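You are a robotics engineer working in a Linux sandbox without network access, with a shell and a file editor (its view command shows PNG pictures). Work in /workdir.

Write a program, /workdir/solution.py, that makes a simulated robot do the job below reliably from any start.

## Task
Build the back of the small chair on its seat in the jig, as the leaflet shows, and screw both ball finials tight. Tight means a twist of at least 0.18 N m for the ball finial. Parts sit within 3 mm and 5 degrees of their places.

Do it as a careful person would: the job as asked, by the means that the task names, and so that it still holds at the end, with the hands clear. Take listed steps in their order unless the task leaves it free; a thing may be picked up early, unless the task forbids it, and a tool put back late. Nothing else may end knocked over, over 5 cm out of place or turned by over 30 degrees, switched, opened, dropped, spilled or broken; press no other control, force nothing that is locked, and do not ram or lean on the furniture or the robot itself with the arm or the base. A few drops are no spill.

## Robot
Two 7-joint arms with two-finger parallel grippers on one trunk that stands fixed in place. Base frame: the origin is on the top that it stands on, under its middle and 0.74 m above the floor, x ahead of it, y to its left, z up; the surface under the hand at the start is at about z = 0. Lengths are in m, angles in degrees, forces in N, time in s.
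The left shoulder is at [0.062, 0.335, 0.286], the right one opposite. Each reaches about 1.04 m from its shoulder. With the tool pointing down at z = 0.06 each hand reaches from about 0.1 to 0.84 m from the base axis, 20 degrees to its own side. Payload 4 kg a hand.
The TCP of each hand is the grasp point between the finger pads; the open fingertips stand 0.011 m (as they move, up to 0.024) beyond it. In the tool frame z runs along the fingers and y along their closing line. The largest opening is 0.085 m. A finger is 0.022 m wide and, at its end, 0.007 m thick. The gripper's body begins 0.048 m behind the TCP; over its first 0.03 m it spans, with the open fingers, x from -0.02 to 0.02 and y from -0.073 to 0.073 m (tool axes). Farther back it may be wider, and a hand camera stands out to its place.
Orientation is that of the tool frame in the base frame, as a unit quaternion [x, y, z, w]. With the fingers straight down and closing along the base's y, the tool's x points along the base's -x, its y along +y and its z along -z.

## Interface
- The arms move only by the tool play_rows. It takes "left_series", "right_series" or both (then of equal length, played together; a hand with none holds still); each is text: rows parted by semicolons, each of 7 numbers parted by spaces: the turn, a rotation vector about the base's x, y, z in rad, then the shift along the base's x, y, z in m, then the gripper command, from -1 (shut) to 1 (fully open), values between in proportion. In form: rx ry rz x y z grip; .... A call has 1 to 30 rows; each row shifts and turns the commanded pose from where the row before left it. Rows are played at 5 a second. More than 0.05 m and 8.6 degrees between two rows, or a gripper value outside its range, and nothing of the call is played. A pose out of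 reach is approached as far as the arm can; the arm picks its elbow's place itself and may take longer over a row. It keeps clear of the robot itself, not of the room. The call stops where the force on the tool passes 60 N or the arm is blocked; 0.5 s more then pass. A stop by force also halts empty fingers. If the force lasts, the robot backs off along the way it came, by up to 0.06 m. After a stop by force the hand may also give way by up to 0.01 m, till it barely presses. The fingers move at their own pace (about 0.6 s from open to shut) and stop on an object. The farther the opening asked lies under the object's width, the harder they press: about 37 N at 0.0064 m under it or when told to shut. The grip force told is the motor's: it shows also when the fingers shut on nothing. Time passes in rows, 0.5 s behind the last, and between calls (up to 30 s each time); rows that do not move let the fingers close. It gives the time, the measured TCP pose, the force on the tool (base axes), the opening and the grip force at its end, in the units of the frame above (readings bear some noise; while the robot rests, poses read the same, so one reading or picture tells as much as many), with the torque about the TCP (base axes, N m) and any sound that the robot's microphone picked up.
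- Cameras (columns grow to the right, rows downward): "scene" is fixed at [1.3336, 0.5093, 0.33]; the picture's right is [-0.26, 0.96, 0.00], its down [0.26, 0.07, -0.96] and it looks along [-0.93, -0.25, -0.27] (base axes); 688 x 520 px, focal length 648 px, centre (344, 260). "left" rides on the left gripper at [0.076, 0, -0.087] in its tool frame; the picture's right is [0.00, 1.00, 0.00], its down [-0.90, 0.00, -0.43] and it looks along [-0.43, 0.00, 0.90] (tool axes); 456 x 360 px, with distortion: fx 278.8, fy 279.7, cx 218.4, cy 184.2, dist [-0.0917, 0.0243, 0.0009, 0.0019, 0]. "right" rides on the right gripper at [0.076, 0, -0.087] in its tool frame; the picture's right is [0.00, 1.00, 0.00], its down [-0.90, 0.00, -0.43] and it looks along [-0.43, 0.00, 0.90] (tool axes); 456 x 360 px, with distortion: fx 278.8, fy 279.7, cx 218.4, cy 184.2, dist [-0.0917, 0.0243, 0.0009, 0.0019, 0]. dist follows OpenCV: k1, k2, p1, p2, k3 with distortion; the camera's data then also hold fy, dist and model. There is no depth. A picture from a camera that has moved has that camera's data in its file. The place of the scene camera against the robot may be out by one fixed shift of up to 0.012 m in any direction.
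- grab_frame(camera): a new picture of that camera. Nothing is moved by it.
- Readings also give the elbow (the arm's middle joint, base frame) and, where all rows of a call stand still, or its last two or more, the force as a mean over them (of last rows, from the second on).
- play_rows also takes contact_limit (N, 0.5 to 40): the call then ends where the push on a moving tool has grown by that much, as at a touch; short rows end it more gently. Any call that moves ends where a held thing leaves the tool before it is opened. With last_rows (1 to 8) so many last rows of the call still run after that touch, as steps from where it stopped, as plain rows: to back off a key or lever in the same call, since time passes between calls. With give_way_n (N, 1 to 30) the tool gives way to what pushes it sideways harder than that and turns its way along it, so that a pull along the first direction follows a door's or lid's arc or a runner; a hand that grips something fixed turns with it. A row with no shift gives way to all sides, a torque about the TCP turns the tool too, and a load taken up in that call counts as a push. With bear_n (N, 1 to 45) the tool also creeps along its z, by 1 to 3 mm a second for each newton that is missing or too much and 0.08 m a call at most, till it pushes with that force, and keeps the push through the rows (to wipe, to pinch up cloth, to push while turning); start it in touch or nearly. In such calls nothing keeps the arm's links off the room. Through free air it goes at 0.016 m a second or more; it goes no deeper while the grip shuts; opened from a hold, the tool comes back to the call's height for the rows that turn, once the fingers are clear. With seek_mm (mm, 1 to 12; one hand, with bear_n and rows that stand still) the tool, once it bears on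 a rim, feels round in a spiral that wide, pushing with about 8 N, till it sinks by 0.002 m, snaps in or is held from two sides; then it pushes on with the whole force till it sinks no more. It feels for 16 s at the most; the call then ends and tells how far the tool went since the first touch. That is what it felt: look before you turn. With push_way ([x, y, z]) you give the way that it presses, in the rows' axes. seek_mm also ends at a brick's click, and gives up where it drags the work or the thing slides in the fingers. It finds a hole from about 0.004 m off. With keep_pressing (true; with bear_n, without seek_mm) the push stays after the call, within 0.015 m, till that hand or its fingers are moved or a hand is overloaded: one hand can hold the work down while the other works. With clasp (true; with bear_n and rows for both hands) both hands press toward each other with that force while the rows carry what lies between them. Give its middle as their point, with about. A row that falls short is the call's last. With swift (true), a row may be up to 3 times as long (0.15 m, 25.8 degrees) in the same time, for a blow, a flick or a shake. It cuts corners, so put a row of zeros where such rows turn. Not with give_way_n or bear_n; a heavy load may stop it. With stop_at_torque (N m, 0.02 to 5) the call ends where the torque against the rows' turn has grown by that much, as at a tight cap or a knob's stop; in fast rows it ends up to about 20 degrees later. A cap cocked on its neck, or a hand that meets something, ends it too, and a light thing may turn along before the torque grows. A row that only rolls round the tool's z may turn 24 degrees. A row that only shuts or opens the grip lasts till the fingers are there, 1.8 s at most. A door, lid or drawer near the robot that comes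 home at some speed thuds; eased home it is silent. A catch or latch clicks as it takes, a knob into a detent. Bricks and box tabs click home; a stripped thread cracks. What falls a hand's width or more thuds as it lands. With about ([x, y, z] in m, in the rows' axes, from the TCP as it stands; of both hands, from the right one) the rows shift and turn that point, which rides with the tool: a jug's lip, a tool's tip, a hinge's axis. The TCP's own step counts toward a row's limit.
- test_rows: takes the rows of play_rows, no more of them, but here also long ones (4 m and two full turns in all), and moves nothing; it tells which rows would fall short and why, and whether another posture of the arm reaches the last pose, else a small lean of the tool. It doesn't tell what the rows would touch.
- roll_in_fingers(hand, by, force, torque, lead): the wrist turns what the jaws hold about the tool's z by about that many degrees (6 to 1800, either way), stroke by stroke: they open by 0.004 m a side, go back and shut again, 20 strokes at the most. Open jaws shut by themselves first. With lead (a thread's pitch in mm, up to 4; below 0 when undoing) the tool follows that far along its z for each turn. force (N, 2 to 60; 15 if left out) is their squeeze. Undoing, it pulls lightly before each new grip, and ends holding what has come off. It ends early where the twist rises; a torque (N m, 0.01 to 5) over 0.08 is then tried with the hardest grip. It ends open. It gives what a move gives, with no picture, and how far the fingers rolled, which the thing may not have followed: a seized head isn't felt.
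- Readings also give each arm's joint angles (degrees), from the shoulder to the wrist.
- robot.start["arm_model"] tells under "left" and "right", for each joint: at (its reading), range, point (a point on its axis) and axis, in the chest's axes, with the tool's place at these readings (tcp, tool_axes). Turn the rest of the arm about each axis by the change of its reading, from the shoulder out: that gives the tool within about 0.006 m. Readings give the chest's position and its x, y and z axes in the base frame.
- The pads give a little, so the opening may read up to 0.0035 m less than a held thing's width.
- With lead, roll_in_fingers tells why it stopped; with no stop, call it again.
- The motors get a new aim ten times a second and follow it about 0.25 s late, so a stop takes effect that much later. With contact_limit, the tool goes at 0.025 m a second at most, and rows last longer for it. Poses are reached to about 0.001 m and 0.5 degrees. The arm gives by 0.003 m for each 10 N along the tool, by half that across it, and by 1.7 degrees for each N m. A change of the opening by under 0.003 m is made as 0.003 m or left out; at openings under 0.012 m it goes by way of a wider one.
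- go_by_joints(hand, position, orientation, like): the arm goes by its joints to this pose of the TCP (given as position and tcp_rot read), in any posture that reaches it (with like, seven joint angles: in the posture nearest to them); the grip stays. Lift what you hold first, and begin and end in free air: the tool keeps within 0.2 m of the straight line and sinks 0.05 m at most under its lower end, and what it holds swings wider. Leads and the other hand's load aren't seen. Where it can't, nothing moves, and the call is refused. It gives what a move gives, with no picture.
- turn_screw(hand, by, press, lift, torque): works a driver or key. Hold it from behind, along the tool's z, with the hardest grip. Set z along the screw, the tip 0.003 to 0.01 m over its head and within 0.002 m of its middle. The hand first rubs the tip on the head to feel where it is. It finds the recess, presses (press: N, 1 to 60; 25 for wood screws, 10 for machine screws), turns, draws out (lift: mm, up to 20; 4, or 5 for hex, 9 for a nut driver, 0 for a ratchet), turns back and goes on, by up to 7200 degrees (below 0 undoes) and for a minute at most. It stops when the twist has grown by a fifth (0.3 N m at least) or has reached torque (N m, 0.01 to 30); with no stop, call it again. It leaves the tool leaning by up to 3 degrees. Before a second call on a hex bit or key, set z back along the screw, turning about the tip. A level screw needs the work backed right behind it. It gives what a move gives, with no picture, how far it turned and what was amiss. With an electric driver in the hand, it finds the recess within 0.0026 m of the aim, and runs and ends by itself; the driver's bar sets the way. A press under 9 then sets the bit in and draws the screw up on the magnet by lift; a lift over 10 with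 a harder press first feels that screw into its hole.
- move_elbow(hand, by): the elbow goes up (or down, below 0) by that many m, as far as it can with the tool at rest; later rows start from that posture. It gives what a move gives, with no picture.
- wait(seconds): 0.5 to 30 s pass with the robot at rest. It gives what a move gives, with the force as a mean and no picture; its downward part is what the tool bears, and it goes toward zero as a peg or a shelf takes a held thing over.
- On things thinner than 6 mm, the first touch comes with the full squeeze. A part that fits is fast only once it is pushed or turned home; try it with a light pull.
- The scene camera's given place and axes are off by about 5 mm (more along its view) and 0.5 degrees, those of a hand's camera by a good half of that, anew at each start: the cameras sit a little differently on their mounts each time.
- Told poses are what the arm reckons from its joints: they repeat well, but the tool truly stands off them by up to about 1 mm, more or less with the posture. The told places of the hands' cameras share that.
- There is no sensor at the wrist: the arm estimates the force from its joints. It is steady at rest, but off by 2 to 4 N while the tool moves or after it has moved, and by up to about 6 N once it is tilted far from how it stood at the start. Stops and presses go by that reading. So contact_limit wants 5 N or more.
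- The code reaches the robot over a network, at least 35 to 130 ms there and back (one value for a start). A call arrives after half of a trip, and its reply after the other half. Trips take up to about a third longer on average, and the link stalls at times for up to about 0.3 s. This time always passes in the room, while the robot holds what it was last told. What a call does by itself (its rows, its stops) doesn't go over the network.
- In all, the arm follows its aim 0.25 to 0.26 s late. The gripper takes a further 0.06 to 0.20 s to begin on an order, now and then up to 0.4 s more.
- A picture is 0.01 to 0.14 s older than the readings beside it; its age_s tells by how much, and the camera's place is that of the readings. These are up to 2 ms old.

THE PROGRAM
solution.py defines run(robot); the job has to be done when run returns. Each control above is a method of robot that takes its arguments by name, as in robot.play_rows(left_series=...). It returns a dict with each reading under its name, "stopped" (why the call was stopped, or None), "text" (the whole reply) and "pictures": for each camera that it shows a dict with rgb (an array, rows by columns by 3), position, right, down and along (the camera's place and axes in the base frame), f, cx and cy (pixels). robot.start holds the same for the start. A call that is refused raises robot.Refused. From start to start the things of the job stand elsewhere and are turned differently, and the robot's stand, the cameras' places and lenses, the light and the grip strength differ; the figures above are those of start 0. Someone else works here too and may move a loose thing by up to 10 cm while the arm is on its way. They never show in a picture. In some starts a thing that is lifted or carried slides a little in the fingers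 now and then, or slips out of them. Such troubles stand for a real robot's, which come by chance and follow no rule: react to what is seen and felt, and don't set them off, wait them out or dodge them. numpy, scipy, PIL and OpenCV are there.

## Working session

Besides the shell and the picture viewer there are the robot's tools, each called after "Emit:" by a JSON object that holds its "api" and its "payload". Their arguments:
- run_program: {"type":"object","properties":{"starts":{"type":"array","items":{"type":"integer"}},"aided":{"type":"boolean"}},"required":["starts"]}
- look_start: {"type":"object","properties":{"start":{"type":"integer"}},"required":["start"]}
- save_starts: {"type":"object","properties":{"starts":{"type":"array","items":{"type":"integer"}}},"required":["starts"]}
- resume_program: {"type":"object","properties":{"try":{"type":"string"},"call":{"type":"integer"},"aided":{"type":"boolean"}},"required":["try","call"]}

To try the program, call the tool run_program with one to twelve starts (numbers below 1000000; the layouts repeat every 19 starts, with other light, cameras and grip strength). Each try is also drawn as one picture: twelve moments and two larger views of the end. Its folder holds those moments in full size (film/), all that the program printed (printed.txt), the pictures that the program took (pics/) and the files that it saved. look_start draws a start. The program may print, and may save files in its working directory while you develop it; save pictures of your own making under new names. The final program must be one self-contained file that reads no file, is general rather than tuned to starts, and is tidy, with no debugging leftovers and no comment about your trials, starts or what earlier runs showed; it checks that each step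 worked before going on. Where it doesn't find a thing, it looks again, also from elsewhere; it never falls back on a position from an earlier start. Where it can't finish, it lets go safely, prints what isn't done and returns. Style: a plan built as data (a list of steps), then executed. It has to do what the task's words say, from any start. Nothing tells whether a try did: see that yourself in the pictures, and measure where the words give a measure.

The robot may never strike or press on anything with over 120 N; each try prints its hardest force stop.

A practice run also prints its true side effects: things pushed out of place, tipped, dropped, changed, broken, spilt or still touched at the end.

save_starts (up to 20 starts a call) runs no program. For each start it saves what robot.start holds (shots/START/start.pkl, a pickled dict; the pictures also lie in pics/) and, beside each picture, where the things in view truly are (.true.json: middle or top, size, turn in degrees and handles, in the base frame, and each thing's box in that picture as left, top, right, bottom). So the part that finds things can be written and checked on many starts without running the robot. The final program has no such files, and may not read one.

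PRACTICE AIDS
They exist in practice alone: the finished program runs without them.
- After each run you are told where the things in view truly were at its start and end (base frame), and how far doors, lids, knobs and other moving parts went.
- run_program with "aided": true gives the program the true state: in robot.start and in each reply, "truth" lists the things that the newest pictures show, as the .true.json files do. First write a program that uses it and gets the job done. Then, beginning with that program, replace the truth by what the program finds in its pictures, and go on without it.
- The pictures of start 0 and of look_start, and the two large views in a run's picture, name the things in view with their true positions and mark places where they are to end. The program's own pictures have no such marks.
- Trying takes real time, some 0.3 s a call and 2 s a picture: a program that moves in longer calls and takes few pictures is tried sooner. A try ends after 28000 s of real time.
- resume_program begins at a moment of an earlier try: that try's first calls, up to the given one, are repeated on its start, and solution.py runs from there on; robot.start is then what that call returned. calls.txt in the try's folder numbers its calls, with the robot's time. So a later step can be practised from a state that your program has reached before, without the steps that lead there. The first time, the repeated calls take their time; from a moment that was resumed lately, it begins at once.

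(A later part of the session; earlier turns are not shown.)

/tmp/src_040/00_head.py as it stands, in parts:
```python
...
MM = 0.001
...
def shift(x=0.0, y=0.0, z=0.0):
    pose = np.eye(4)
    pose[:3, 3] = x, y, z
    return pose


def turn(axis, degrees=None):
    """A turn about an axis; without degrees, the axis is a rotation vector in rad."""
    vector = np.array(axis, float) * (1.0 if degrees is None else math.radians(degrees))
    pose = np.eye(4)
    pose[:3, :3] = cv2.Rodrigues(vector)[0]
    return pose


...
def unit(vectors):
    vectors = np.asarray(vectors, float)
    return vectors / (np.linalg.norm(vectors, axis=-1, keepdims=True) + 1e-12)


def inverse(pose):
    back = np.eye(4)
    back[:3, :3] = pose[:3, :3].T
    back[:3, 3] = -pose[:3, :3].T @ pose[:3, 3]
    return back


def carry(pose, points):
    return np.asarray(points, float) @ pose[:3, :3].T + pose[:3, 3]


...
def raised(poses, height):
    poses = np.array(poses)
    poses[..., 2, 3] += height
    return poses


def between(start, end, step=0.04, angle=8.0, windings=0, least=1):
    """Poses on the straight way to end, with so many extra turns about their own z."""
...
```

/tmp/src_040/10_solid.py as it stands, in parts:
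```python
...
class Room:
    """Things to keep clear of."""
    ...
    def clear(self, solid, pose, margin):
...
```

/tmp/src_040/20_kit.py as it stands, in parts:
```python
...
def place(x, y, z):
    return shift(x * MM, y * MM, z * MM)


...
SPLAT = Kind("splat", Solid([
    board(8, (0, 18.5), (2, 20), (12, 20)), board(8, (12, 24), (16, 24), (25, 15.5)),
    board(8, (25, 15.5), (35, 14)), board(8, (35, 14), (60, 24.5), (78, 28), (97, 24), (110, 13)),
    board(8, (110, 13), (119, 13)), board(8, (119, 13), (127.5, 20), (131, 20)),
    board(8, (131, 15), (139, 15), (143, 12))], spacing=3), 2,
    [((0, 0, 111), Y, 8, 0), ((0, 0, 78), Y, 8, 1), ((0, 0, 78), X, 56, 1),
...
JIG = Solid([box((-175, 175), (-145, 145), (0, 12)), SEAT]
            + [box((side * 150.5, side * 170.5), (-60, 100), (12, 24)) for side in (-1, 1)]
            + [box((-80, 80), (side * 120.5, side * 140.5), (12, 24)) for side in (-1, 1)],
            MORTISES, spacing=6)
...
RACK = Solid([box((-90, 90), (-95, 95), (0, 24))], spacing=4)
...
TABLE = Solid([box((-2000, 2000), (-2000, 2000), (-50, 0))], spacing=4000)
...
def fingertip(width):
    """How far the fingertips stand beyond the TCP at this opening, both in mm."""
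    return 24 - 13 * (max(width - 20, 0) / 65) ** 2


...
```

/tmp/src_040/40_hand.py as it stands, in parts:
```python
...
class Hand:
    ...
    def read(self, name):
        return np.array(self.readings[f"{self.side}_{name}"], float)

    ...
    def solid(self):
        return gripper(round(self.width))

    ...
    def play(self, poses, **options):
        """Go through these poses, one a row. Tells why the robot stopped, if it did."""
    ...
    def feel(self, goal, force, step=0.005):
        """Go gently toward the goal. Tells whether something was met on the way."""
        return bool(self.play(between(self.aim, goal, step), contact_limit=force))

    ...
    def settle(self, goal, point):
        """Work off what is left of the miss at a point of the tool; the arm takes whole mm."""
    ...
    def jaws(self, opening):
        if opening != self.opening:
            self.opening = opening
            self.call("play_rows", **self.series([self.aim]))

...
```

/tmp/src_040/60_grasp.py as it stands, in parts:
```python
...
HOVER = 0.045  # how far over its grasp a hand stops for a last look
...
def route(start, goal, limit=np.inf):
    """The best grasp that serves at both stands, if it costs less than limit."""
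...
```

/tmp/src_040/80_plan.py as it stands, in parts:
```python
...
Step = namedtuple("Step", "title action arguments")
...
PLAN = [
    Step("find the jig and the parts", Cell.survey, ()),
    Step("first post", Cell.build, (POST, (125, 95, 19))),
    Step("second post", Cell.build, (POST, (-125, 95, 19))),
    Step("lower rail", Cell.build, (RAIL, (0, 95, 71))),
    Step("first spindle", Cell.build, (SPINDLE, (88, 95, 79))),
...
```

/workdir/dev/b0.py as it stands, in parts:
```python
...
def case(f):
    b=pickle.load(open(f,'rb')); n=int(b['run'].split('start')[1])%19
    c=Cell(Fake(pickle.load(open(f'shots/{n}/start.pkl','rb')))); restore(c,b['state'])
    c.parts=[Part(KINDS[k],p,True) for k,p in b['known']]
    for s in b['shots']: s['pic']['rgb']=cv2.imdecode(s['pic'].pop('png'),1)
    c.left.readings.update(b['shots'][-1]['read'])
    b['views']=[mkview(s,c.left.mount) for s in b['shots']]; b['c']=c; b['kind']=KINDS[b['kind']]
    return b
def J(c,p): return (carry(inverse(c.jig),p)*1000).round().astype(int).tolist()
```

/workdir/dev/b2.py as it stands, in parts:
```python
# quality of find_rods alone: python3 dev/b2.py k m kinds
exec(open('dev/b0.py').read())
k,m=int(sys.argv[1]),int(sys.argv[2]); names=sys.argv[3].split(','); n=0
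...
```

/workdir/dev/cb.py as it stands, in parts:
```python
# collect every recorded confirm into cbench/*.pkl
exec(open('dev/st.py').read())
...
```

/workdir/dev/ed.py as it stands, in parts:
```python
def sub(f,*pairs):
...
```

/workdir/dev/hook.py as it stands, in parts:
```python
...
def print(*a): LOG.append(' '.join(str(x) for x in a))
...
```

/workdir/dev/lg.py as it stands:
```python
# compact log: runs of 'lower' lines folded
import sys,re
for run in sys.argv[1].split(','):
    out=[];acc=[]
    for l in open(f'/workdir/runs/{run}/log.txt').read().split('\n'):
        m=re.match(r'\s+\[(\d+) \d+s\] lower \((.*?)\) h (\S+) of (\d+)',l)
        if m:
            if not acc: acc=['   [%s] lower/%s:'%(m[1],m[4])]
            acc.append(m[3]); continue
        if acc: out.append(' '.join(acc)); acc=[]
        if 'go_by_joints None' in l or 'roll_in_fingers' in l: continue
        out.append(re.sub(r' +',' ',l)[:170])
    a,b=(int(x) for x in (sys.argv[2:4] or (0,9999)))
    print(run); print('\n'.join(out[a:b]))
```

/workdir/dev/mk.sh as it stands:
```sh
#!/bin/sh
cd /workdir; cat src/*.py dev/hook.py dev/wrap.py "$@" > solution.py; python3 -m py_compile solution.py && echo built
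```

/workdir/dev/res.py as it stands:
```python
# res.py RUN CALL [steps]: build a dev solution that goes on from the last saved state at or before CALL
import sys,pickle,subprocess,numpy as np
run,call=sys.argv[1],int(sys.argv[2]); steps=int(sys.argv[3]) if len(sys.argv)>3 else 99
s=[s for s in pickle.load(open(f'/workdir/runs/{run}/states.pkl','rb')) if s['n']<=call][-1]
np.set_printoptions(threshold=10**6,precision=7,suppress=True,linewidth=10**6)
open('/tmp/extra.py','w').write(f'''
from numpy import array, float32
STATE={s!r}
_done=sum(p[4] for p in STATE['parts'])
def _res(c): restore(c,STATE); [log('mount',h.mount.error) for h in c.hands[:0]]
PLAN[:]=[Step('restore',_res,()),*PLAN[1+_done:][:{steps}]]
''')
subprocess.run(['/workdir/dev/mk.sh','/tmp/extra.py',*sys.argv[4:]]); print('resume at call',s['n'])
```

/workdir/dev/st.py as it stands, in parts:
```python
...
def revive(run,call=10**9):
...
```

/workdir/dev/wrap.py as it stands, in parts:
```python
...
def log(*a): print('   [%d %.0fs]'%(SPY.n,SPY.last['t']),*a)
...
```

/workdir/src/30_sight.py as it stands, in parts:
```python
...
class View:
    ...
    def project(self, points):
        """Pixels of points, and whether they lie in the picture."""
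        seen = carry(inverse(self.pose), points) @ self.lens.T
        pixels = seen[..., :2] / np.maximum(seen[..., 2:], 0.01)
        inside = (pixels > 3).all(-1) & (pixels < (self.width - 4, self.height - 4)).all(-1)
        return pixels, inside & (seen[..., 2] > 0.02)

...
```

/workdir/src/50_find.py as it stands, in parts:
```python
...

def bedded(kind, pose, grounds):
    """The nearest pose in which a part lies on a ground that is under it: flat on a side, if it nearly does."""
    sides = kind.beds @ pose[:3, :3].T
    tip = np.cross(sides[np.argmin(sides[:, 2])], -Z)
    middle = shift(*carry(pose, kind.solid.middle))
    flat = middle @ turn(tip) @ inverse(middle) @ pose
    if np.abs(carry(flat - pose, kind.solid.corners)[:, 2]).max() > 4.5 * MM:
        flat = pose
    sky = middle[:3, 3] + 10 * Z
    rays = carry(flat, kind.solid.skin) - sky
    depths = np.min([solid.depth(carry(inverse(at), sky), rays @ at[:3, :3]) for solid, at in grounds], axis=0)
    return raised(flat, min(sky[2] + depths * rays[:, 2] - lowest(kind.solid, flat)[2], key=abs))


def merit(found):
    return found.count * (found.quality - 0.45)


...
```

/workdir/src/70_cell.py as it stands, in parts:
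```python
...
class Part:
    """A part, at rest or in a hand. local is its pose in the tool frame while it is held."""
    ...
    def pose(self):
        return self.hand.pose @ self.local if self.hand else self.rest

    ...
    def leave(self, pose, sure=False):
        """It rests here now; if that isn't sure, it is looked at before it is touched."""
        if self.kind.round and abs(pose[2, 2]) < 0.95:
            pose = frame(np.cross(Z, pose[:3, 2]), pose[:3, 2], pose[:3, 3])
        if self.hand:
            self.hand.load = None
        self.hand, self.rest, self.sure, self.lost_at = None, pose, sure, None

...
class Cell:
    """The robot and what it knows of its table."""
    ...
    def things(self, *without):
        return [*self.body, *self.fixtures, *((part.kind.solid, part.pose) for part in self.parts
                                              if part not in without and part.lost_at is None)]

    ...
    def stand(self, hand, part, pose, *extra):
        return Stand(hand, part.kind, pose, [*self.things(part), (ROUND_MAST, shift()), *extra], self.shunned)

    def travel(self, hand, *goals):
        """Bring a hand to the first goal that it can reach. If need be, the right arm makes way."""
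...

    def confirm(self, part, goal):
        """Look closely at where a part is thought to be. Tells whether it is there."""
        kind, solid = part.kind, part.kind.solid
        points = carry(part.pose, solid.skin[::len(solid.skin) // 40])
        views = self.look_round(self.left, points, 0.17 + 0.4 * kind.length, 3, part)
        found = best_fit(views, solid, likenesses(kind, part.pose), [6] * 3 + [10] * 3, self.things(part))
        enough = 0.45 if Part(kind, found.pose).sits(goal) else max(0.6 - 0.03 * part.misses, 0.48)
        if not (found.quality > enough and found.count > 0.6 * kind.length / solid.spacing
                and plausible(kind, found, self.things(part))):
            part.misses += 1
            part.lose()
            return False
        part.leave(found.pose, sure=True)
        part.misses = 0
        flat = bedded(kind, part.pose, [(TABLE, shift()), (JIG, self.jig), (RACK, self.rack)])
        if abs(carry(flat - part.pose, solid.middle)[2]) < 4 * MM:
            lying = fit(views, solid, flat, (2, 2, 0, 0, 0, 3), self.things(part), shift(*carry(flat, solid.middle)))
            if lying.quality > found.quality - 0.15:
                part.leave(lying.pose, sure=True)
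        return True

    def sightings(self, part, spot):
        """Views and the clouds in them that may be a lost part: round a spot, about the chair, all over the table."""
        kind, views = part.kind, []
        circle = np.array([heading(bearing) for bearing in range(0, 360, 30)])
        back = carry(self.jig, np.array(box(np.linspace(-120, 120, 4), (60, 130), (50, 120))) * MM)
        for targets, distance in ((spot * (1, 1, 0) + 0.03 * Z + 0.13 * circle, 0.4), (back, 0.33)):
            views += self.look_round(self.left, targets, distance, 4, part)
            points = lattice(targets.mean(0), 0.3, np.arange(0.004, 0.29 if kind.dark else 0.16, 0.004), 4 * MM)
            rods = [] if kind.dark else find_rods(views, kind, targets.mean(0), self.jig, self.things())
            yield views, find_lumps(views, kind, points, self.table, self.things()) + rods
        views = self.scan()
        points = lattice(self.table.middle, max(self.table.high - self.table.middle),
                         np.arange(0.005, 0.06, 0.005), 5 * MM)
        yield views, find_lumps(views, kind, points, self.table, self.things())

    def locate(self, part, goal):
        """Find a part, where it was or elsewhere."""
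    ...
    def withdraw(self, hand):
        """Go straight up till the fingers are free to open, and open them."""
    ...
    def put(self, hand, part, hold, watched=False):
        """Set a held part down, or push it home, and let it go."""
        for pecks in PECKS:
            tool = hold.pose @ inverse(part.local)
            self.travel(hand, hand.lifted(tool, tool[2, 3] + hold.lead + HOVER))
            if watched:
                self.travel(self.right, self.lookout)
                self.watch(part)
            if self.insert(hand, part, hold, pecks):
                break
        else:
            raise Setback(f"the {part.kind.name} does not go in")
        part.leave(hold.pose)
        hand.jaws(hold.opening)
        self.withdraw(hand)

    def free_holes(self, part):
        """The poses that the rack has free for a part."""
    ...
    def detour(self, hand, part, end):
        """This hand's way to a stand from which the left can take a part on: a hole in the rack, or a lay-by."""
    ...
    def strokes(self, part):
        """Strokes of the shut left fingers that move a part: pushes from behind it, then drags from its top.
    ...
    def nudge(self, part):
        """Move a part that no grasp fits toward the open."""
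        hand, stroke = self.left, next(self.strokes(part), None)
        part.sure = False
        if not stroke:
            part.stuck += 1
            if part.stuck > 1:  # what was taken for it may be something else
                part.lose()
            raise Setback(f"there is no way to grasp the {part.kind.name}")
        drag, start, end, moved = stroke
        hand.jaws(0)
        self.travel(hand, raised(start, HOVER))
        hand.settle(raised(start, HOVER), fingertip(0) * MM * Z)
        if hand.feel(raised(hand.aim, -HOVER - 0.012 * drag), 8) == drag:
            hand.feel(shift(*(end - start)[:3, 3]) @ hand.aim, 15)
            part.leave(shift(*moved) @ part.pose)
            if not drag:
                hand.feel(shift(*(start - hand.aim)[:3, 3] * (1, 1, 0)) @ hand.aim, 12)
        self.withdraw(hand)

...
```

```bash
cd /workdir; cat > dev/c2.py <<'E'
# confirm from a perturbed truth, old against new bedding.  python3 dev/c2.py k m
exec(open('dev/b0.py').read())
import textwrap
k,m=int(sys.argv[1]),int(sys.argv[2]); R=[]
s=open('/tmp/src_040/50_find.py').read(); exec(s[s.index('def bedded'):s.index('def merit')].replace('def bedded','def bedded0'))
s=open('/tmp/src_040/70_cell.py').read(); exec(textwrap.dedent(s[s.index('    def confirm'):s.index('    def sightings')]).replace('bedded(','bedded0(')); Cell.confirm0=confirm
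for i,f in list(enumerate(sorted(glob.glob('cbench/*'))))[k::m]:
    b=case(f); c=b['c']; kind=b['kind']
    L=[t for t in b['loose'] if sum(v.project(np.array(t['centre']))[1] for v in b['views'])==3]
    if not L: continue
    t=min(L,key=lambda t:sum(np.linalg.norm(v.project(np.array(t['centre']))[0]-(218,110)) for v in b['views']))
    if t['centre'][2]>0.1 or t['tilt']<30 and not kind.axis[0]: continue
    M=shift(*kind.solid.middle); others=c.things()+[]
    G=[shift(*t['centre'])@turn(Z,t['yaw']+a)@turn(X,t['tilt'])@inverse(M) for a in (0,90,180,270)]
    F=best_fit(b['views'],kind.solid,G,[6]*3+[10]*3,others)
    if F.quality<0.55: continue
    row=[]
    _b=best_fit; FF=[]
    def best_fit(*a):
        if not FF: FF.append(_b(*a))
        return FF[0]
    for fn in (c.confirm0,c.confirm):
        p=Part(kind,F.pose); c.parts.append(p); c.look_round=lambda *a:b['views']
        ok=fn(p,c.jig); P=p.pose; d=(carry(P,kind.solid.middle)-t['centre'])*1000
        row+=[abs(d[2]),np.linalg.norm(d[:2]),abs(np.degrees(np.arccos(np.clip(P[2,2],-1,1)))-t['tilt']),not Room(c.things(p)).clear(kind.solid,raised(P,0.002),-0.0003)]; c.parts.pop()
    best_fit=_b
    if not ok: continue
    R.append((kind.name,*row))
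    if row[4]>2 or row[7] or 4<row[6]<60: print(f[7:-4],J(c,t['centre']),t['tilt'],np.round(row,1),flush=True)
for key in sorted({r[0] for r in R}):
    A=np.array([r[1:] for r in R if r[0]==key],float); print(key,len(A),'p90',np.percentile(A,90,axis=0).round(1),'mean',A.mean(0).round(2))
E
export OMP_NUM_THREADS=1; (timeout 560 python3 dev/c2.py 0 2 > /tmp/o0.txt 2>&1 &); timeout 560 python3 dev/c2.py 1 2 > /tmp/o1.txt 2>&1; sleep 15; cat /tmp/o0.txt /tmp/o1.txt
```

```text
finial_029_start8_0610 [370, 21, 13] 90 [0.3 0.6 1.  0.  0.5 0.7 8.8 0. ]
finial_031_start62_0805 [292, 1, 13] 90 [0.5 0.9 1.5 0.  0.5 0.9 8.8 0. ]
finial_031_start62_0973 [290, 1, 13] 90 [0.2 1.  3.3 0.  0.5 1.  8.8 0. ]
finial_031_start65_0728 [-129, 5, 50] 90 [0.5 0.4 0.9 0.  0.5 0.3 8.8 0. ]
finial_035_start112_1080 [291, 2, 13] 90 [0.3 1.  2.1 0.  0.5 1.1 8.8 0. ]
finial_035_start114_1035 [-257, 187, 13] 90 [0.3 0.8 2.2 0.  0.5 0.8 8.8 0. ]
spindle_031_start57_0637 [-325, -12, 78] 36 [1.2 0.7 0.2 1.  1.2 0.7 0.2 1. ]
splat_031_start58_0752 [-273, -134, 15] 101 [0.2 1.  1.  1.  0.2 1.  1.  1. ]
splat_031_start66_0990 [-193, 29, 36] 84 [2.1 1.7 0.5 1.  1.2 1.6 0.5 1. ]
crest rail 17 p90 [0.5 1.6 0.5 0.  0.5 1.6 0.5 0. ] mean [0.13 0.91 0.1  0.   0.13 0.91 0.1  0.  ]
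finial 77 p90 [0.3 1.1 1.8 0.  0.5 1.1 1.8 0. ] mean [0.33 0.7  0.53 0.   0.46 0.69 1.08 0.  ]
lower rail 29 p90 [0.  1.5 0.  0.  0.  1.5 0.  0. ] mean [0.05 1.11 0.13 0.   0.   1.13 0.   0.  ]
post 13 p90 [1.6 1.7 0.5 0.  1.1 1.7 0.4 0. ] mean [0.73 1.06 0.37 0.   0.38 1.12 0.33 0.  ]
spindle 29 p90 [0.4 1.4 0.3 0.  0.7 1.4 0.3 0. ] mean [0.39 0.81 0.35 0.07 0.4  0.81 0.4  0.03]
splat 23 p90 [2.2 1.6 0.8 0.  1.1 1.8 0.7 0. ] mean [0.97 1.11 0.31 0.09 0.24 1.1  0.18 0.09]
finial_029_start8_0642 [291, 0, 13] 90 [0.4 0.7 0.1 0.  0.5 0.7 8.8 0. ]
finial_031_start52_1016 [232, -43, 13] 90 [0.2 0.6 3.4 0.  0.5 0.7 8.8 0. ]
finial_031_start60_1022 [291, -4, 13] 90 [0.4 1.4 0.  0.  0.5 1.3 8.8 0. ]
finial_031_start62_0774 [473, -131, 13] 90 [0.6 0.9 1.9 0.  0.5 1.1 8.8 0. ]
finial_031_start62_0850 [327, -28, 13] 90 [0.6 1.  1.9 0.  0.5 0.9 8.8 0. ]
finial_031_start62_1013 [277, -57, 13] 90 [0.4 0.9 0.2 0.  0.5 0.9 8.8 0. ]
finial_031_start65_0654 [218, 86, 13] 90 [0.6 0.9 2.2 0.  0.5 0.9 8.8 0. ]
finial_035_start116_1220 [360, 183, 13] 90 [0.3 1.3 2.2 0.  0.5 1.3 8.8 0. ]
post_035_start118_0274 [-222, 75, 41] 87 [1.  0.7 0.8 0.  2.3 1.4 0.8 0. ]
splat_031_start52_0745 [-13, 198, 17] 101 [0.5 0.7 1.  1.  0.5 0.7 1.  1. ]
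crest rail 17 p90 [0.  1.1 0.  0.  0.  1.1 0.  0. ] mean [0.03 0.72 0.02 0.   0.03 0.72 0.02 0.  ]
finial 90 p90 [0.4 1.3 1.8 0.  0.5 1.3 2.6 0. ] mean [0.34 0.77 0.63 0.   0.46 0.76 1.28 0.  ]
lower rail 29 p90 [0.  1.4 0.  0.  0.  1.4 0.  0. ] mean [0.04 0.91 0.02 0.   0.03 0.92 0.02 0.  ]
post 14 p90 [1.2 1.4 1.1 0.  1.2 1.5 0.6 0. ] mean [0.67 0.83 0.45 0.07 0.42 0.89 0.37 0.  ]
spindle 24 p90 [0.6 1.6 0.3 0.  0.7 1.6 1.1 0. ] mean [0.38 1.01 0.36 0.   0.39 0.99 0.46 0.  ]
splat 20 p90 [2.  1.7 0.7 0.1 0.5 1.5 0.5 0. ] mean [0.75 1.11 0.28 0.1  0.09 1.09 0.11 0.05]
```

```bash
cd /workdir; python3 - <<'E'
exec(open('dev/ed.py').read())
sub('src/50_find.py',('.max() > 4.5 * MM:','.max() > min(0.03 * kind.length, 4.5 * MM):'))
E
cat > /tmp/a.py <<'E'
import sys; sys.argv=['x']
exec(open('dev/wi.py').read().split("if __name__")[0])
E
cat > /tmp/a.py <<'E'
import sys; sys.argv=['x']
exec(open('dev/st.py').read())
import time
for call in (540,790,930,1010,1240):
    c,S=revive('040_start156',call); p=[p for p in c.parts if p.kind is SPLAT][0]; p.lost_at=None
    flat=bedded(SPLAT,p.pose,[(TABLE, shift()), (JIG, c.jig), (RACK, c.rack)]); print(call,(carry(flat,SPLAT.solid.middle)*1000).round(1),flat[2,:3].round(2),end=' ')
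    p.leave(flat,True); goal=c.jig@place(0,95,79); t0=time.time()
    start=c.stand(c.left,p,p.pose); end=c.stand(c.left,p,goal,(c.right.solid,c.lookout)); w=route(start,end); print('direct',w.cost,end=' ')
    if not w.take: w=c.detour(c.left,p,end); print('detour',w.cost,w.take and w.take.grasp.width,w.give and (carry(inverse(c.jig),w.give.pose[:3,3])*1000).round(),end=' ')
    print('%.0fs'%(time.time()-t0))
E
OMP_NUM_THREADS=1 python3 /tmp/a.py
```

```text
540 [186.8 -59.4  28. ] [-0.  1. -0.] direct inf detour 2.8762909754362918 56 [254. -62.   4.] 1s
790 [197.9 -57.7  28. ] [-0. -1. -0.] direct inf detour 2.863142710554392 56 [254. -62.   4.] 1s
930 [199.3 -49.   28. ] [ 0. -1. -0.] direct inf detour 2.899453213559753 56 [254. -62.   4.] 1s
1010 [200.9 -48.9  28. ] [ 0.  1. -0.] direct inf detour 2.8970211057277915 56 [254. -62.   4.] 1s
1240 [204.3 -45.4  28. ] [-0. -1. -0.] direct inf detour 2.8952904977501928 56 [254. -62.   4.] 1s
```

```bash
cd /workdir; python3 dev/res.py 040_start156 334 1
```

```text
built
resume at call 334
```

Emit:
{"api": "resume_program", "payload": {"try": "040_start156", "call": 334}}

```text
start 156: the program ran to its end; ended at 681 s after 111 calls; force stops 0; side effects: none; picture: runs/041_start156/film.png
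truly, at the start (base frame, m): chair post middle [0.12, -0.05, 0.123], turned 45.0 degrees; chair post middle [0.17, 0.0, 0.123], turned 45.0 degrees; lower back rail middle [0.564, 0.385, 0.01], turned 151.0 degrees; turned spindle middle [0.144, -0.117, 0.084], turned 45.0 degrees; turned spindle middle [0.175, -0.086, 0.084], turned 45.0 degrees; turned spindle middle [0.206, -0.055, 0.084], turned 45.0 degrees; turned spindle middle [0.238, -0.024, 0.084], turned 45.0 degrees; vase splat middle [0.24, -0.12, 0.084], turned 45.0 degrees; arched crest rail middle [0.823, 0.374, 0.023], turned -137.0 degrees; ball finial middle [0.694, 0.41, 0.013], turned 139.0 degrees; ball finial middle [0.547, 0.555, 0.013], turned -29.0 degrees; leaflet middle [0.347, 0.597, 0.133], turned 47.0 degrees; small chair seat middle [0.431, 0.134, 0.025], turned 45.0 degrees
truly, at the end (base frame, m): chair post middle [0.276, 0.113, 0.136], turned 45.0 degrees; chair post middle [0.452, 0.29, 0.136], turned 45.0 degrees; lower back rail middle [0.364, 0.201, 0.081], turned -135.0 degrees; turned spindle middle [0.302, 0.139, 0.151], turned 45.0 degrees; turned spindle middle [0.328, 0.164, 0.151], turned 45.0 degrees; turned spindle middle [0.401, 0.238, 0.151], turned 45.0 degrees; turned spindle middle [0.426, 0.264, 0.151], turned 45.0 degrees; vase splat middle [0.364, 0.201, 0.151], turned 45.0 degrees; arched crest rail middle [0.823, 0.374, 0.023], turned -137.0 degrees; ball finial middle [0.694, 0.41, 0.013], turned 139.0 degrees; ball finial middle [0.547, 0.555, 0.013], turned -29.0 degrees; small chair seat middle [0.431, 0.134, 0.025], turned 45.0 degrees; leaflet middle [0.347, 0.597, 0.133], turned 47.0 degrees
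```

```bash
cd /workdir; diff -r /tmp/src_040 src; python3 dev/lg.py 041_start156; ls runs | tail -3
```

```text
diff -r /tmp/src_040/50_find.py src/50_find.py
158,159c158,159
< def bedded(kind, pose):
<     """The nearest pose in which a part lies on the table or the seat: flat on a side, if it nearly does."""
---
> def bedded(kind, pose, grounds):
>     """The nearest pose in which a part lies on a ground that is under it: flat on a side, if it nearly does."""
163,165c163,169
<     flat = middle @ turn(tip * (np.linalg.norm(tip) < 0.06)) @ inverse(middle) @ pose
<     lowest = carry(flat, kind.solid.corners)[:, 2].min()
<     return raised(flat, min(-lowest, SEAT_TOP * MM - lowest, key=abs))
---
>     flat = middle @ turn(tip) @ inverse(middle) @ pose
>     if np.abs(carry(flat - pose, kind.solid.corners)[:, 2]).max() > min(0.03 * kind.length, 4.5 * MM):
>         flat = pose
>     sky = middle[:3, 3] + 10 * Z
>     rays = carry(flat, kind.solid.skin) - sky
>     depths = np.min([solid.depth(carry(inverse(at), sky), rays @ at[:3, :3]) for solid, at in grounds], axis=0)
>     return raised(flat, min(sky[2] + depths * rays[:, 2] - lowest(kind.solid, flat)[2], key=abs))
diff -r /tmp/src_040/70_cell.py src/70_cell.py
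208,209c208,209
<         flat = bedded(kind, part.pose)
<         if np.abs(carry(flat, solid.corners) - carry(part.pose, solid.corners)).max() < 4 * MM:
---
>         flat = bedded(kind, part.pose, [(TABLE, shift()), (JIG, self.jig), (RACK, self.rack)])
>         if abs(carry(flat - part.pose, solid.middle)[2]) < 4 * MM:
041_start156
done: restore
 [18 542s] search splat [('0.85', 564)]
 [37 570s] confirm splat True q0.71 n378 
 [45 583s] picked splat tilt 0 cost 1.5 open 78 width 56.0
   [52] lower/0: 0.1
 [69 622s] confirm splat True q0.78 n357 
 [79 635s] picked splat tilt 60 cost 6.3 open 62 width 40.0
 [89 650s] watch q0.67 n270 seen [-5.5 5.5 -1.9] 1.2 MOVED 
   [96] lower/12: 10.6 0.1
 [108 676s] inspect q0.57 n237 off [ 0.7 -1. 0.4] 
done: splat
 [111 681s] end; cpu 7

040_start160
040_start161
041_start156
```

```bash
cd /workdir; cat > /tmp/drag.py <<'E'
def _drag(c):
    p=[p for p in c.parts if p.kind is SPLAT][0]; goal=c.jig@place(0,95,79); hand=c.left
    J=lambda:(carry(inverse(c.jig),carry(p.pose,SPLAT.solid.middle))*1000).round(1)
    c.locate(p,goal)
    for mode,way in (('plain',(30,0)),('bear6',(0,-30)),('bear10',(-30,0)),('bear15',(0,30))):
        w=c.jig[:3,:3]@(*way,0)*MM; c.shoves=lambda p:[(unit(w),0.03)]
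        drag,start,end,moved=next(s for s in c.strokes(p) if s[0]); a=J()
        hand.jaws(0); c.travel(hand,raised(start,HOVER)); hand.settle(raised(start,HOVER),fingertip(0)*MM*Z)
        t=hand.feel(raised(hand.aim,-HOVER-0.012),8); z0=hand.pose[2,3]; f0=hand.read('force')
        to=shift(*(end-start)[:3,3])@hand.aim
        if mode=='plain': s=hand.feel(to,15)
        else: s=hand.play(between(hand.aim,to,0.005),bear_n=int(mode[4:]),push_way=[0,0,-1])
        log(mode,'touch',t,'stop',s,'dz %.1f'%((hand.pose[2,3]-z0)*1000),f0,hand.read('force'),'aim-pose',(hand.aim-hand.pose)[:3,3]*1000)
        c.withdraw(hand); p.leave(shift(*moved/2)@p.pose); c.locate(p,goal); log('moved',way,J()-a)
PLAN[1:]=[Step('drag',_drag,())]
E
python3 dev/res.py 040_start156 334 1 /tmp/drag.py
```

```text
built
resume at call 334
```

Emit:
{"api": "resume_program", "payload": {"try": "040_start156", "call": 334}}

```text
start 156: the program ran to its end; ended at 720 s after 152 calls; force stops 0; side effects: none; picture: runs/042_start156/film.png
truly, at the start (base frame, m): chair post middle [0.12, -0.05, 0.123], turned 45.0 degrees; chair post middle [0.17, 0.0, 0.123], turned 45.0 degrees; lower back rail middle [0.564, 0.385, 0.01], turned 151.0 degrees; turned spindle middle [0.144, -0.117, 0.084], turned 45.0 degrees; turned spindle middle [0.175, -0.086, 0.084], turned 45.0 degrees; turned spindle middle [0.206, -0.055, 0.084], turned 45.0 degrees; turned spindle middle [0.238, -0.024, 0.084], turned 45.0 degrees; vase splat middle [0.24, -0.12, 0.084], turned 45.0 degrees; arched crest rail middle [0.823, 0.374, 0.023], turned -137.0 degrees; ball finial middle [0.694, 0.41, 0.013], turned 139.0 degrees; ball finial middle [0.547, 0.555, 0.013], turned -29.0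 degrees; leaflet middle [0.347, 0.597, 0.133], turned 47.0 degrees; small chair seat middle [0.431, 0.134, 0.025], turned 45.0 degrees
truly, at the end (base frame, m): chair post middle [0.276, 0.113, 0.136], turned 45.0 degrees; chair post middle [0.452, 0.29, 0.136], turned 45.0 degrees; lower back rail middle [0.364, 0.201, 0.081], turned -135.0 degrees; turned spindle middle [0.302, 0.139, 0.151], turned 45.0 degrees; turned spindle middle [0.328, 0.164, 0.151], turned 45.0 degrees; turned spindle middle [0.401, 0.238, 0.151], turned 45.0 degrees; turned spindle middle [0.426, 0.264, 0.151], turned 45.0 degrees; vase splat middle [0.179, -0.072, 0.028], turned 61.0 degrees; arched crest rail middle [0.823, 0.374, 0.023], turned -137.0 degrees; ball finial middle [0.694, 0.41, 0.013], turned 139.0 degrees; ball finial middle [0.547, 0.555, 0.013], turned -29.0 degrees; small chair seat middle [0.431, 0.134, 0.025], turned 45.0 degrees
```

```bash
cd /workdir; python3 dev/lg.py 042_start156
```

```text
042_start156
done: restore
 [18 543s] search splat [('0.84', 581)]
 [31] move_elbow None : [[1.0, 0.0, 0.0], [0.0, 1.0, 0.0], [0.0, 0.0, 1.0]]
 [40 576s] confirm splat True q0.71 n393 
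 [54 600s] plain touch True stop False dz 0.0 [ 0.7 -2.5 -0.5] [-0.3 -1.6 -0.9] aim-pose [ 0.73 0.13 -0.8 ]
 [68 614s] confirm splat True q0.71 n364 
 [68 614s] moved (30, 0) [ 6. -0.2 0. ]
 [77 627s] bear6 touch True stop None dz 0.0 [-0.6 0.7 0.5] [ 1.1 -0.9 7.1] aim-pose [-0.31 0.8 -0.8 ]
 [90 638s] confirm splat True q0.76 n413 
 [90 638s] moved (0, -30) [ -0.3 -15.5 0.2]
 [103 657s] bear10 touch True stop None dz 0.1 [-2. -1.3 -0.1] [ 0.5 -1.2 8.1] aim-pose [-0.8 0.8 -0.8]
 [120 676s] confirm splat True q0.79 n288 
 [120 676s] moved (-30, 0) [-22.4 0.6 -1.7]
 [131 694s] bear15 touch True stop None dz -0.2 [-0.8 -2.2 -0.2] [ 8.2 -7.8 15.6] aim-pose [-0.8 0.8 -0.6]
 [152 720s] confirm splat True q0.85 n368 
 [152 720s] moved (0, 30) [-1.7 12.7 1.5]
done: drag
 [152 720s] end; cpu 8
```

```bash
cd /workdir; python3 - <<'E'
exec(open('dev/ed.py').read())
sub('src/70_cell.py',
(('            hand.feel(shift(*(end - start)','        self.withdraw(hand)\n\n    def roll_over'),'''            end = shift(*(end - start)[:3, 3]) @ hand.aim
            if drag:
                hand.play(between(hand.aim, end, 0.005), bear_n=10, push_way=[0, 0, -1])
            else:
                hand.feel(end, 15)
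                hand.feel(shift(*(start - hand.aim)[:3, 3] * (1, 1, 0)) @ hand.aim, 12)
            part.leave(shift(*moved) @ part.pose)
'''))
E
sed -e 's/^INJECT=.*/INJECT={POST:1,RAIL:1,CREST:1,SPINDLE:1,SPLAT:2,FINIAL:1}; ROWS={POST:16,RAIL:25,SPINDLE:18,SPLAT:18,CREST:25,FINIAL:25}; LANE=1; SCREW=False/' dev/inj.py > dev/inj2.py
dev/mk.sh dev/inj2.py; sed -n '/def nudge/,/def roll_over/p' src/70_cell.py
```

```text
built
    def nudge(self, part):
        """Move a part that no grasp fits toward the open."""
        hand, stroke = self.left, next(self.strokes(part), None)
        part.sure = False
        if not stroke:
            part.stuck += 1
            if part.stuck > 1:  # what was taken for it may be something else
                part.lose()
            raise Setback(f"there is no way to grasp the {part.kind.name}")
        drag, start, end, moved = stroke
        hand.jaws(0)
        self.travel(hand, raised(start, HOVER))
        hand.settle(raised(start, HOVER), fingertip(0) * MM * Z)
        if hand.feel(raised(hand.aim, -HOVER - 0.012 * drag), 8) == drag:
            end = shift(*(end - start)[:3, 3]) @ hand.aim
            if drag:
                hand.play(between(hand.aim, end, 0.005), bear_n=10, push_way=[0, 0, -1])
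            else:
                hand.feel(end, 15)
                hand.feel(shift(*(start - hand.aim)[:3, 3] * (1, 1, 0)) @ hand.aim, 12)
            part.leave(shift(*moved) @ part.pose)
        self.withdraw(hand)

    def roll_over(self, part):
```

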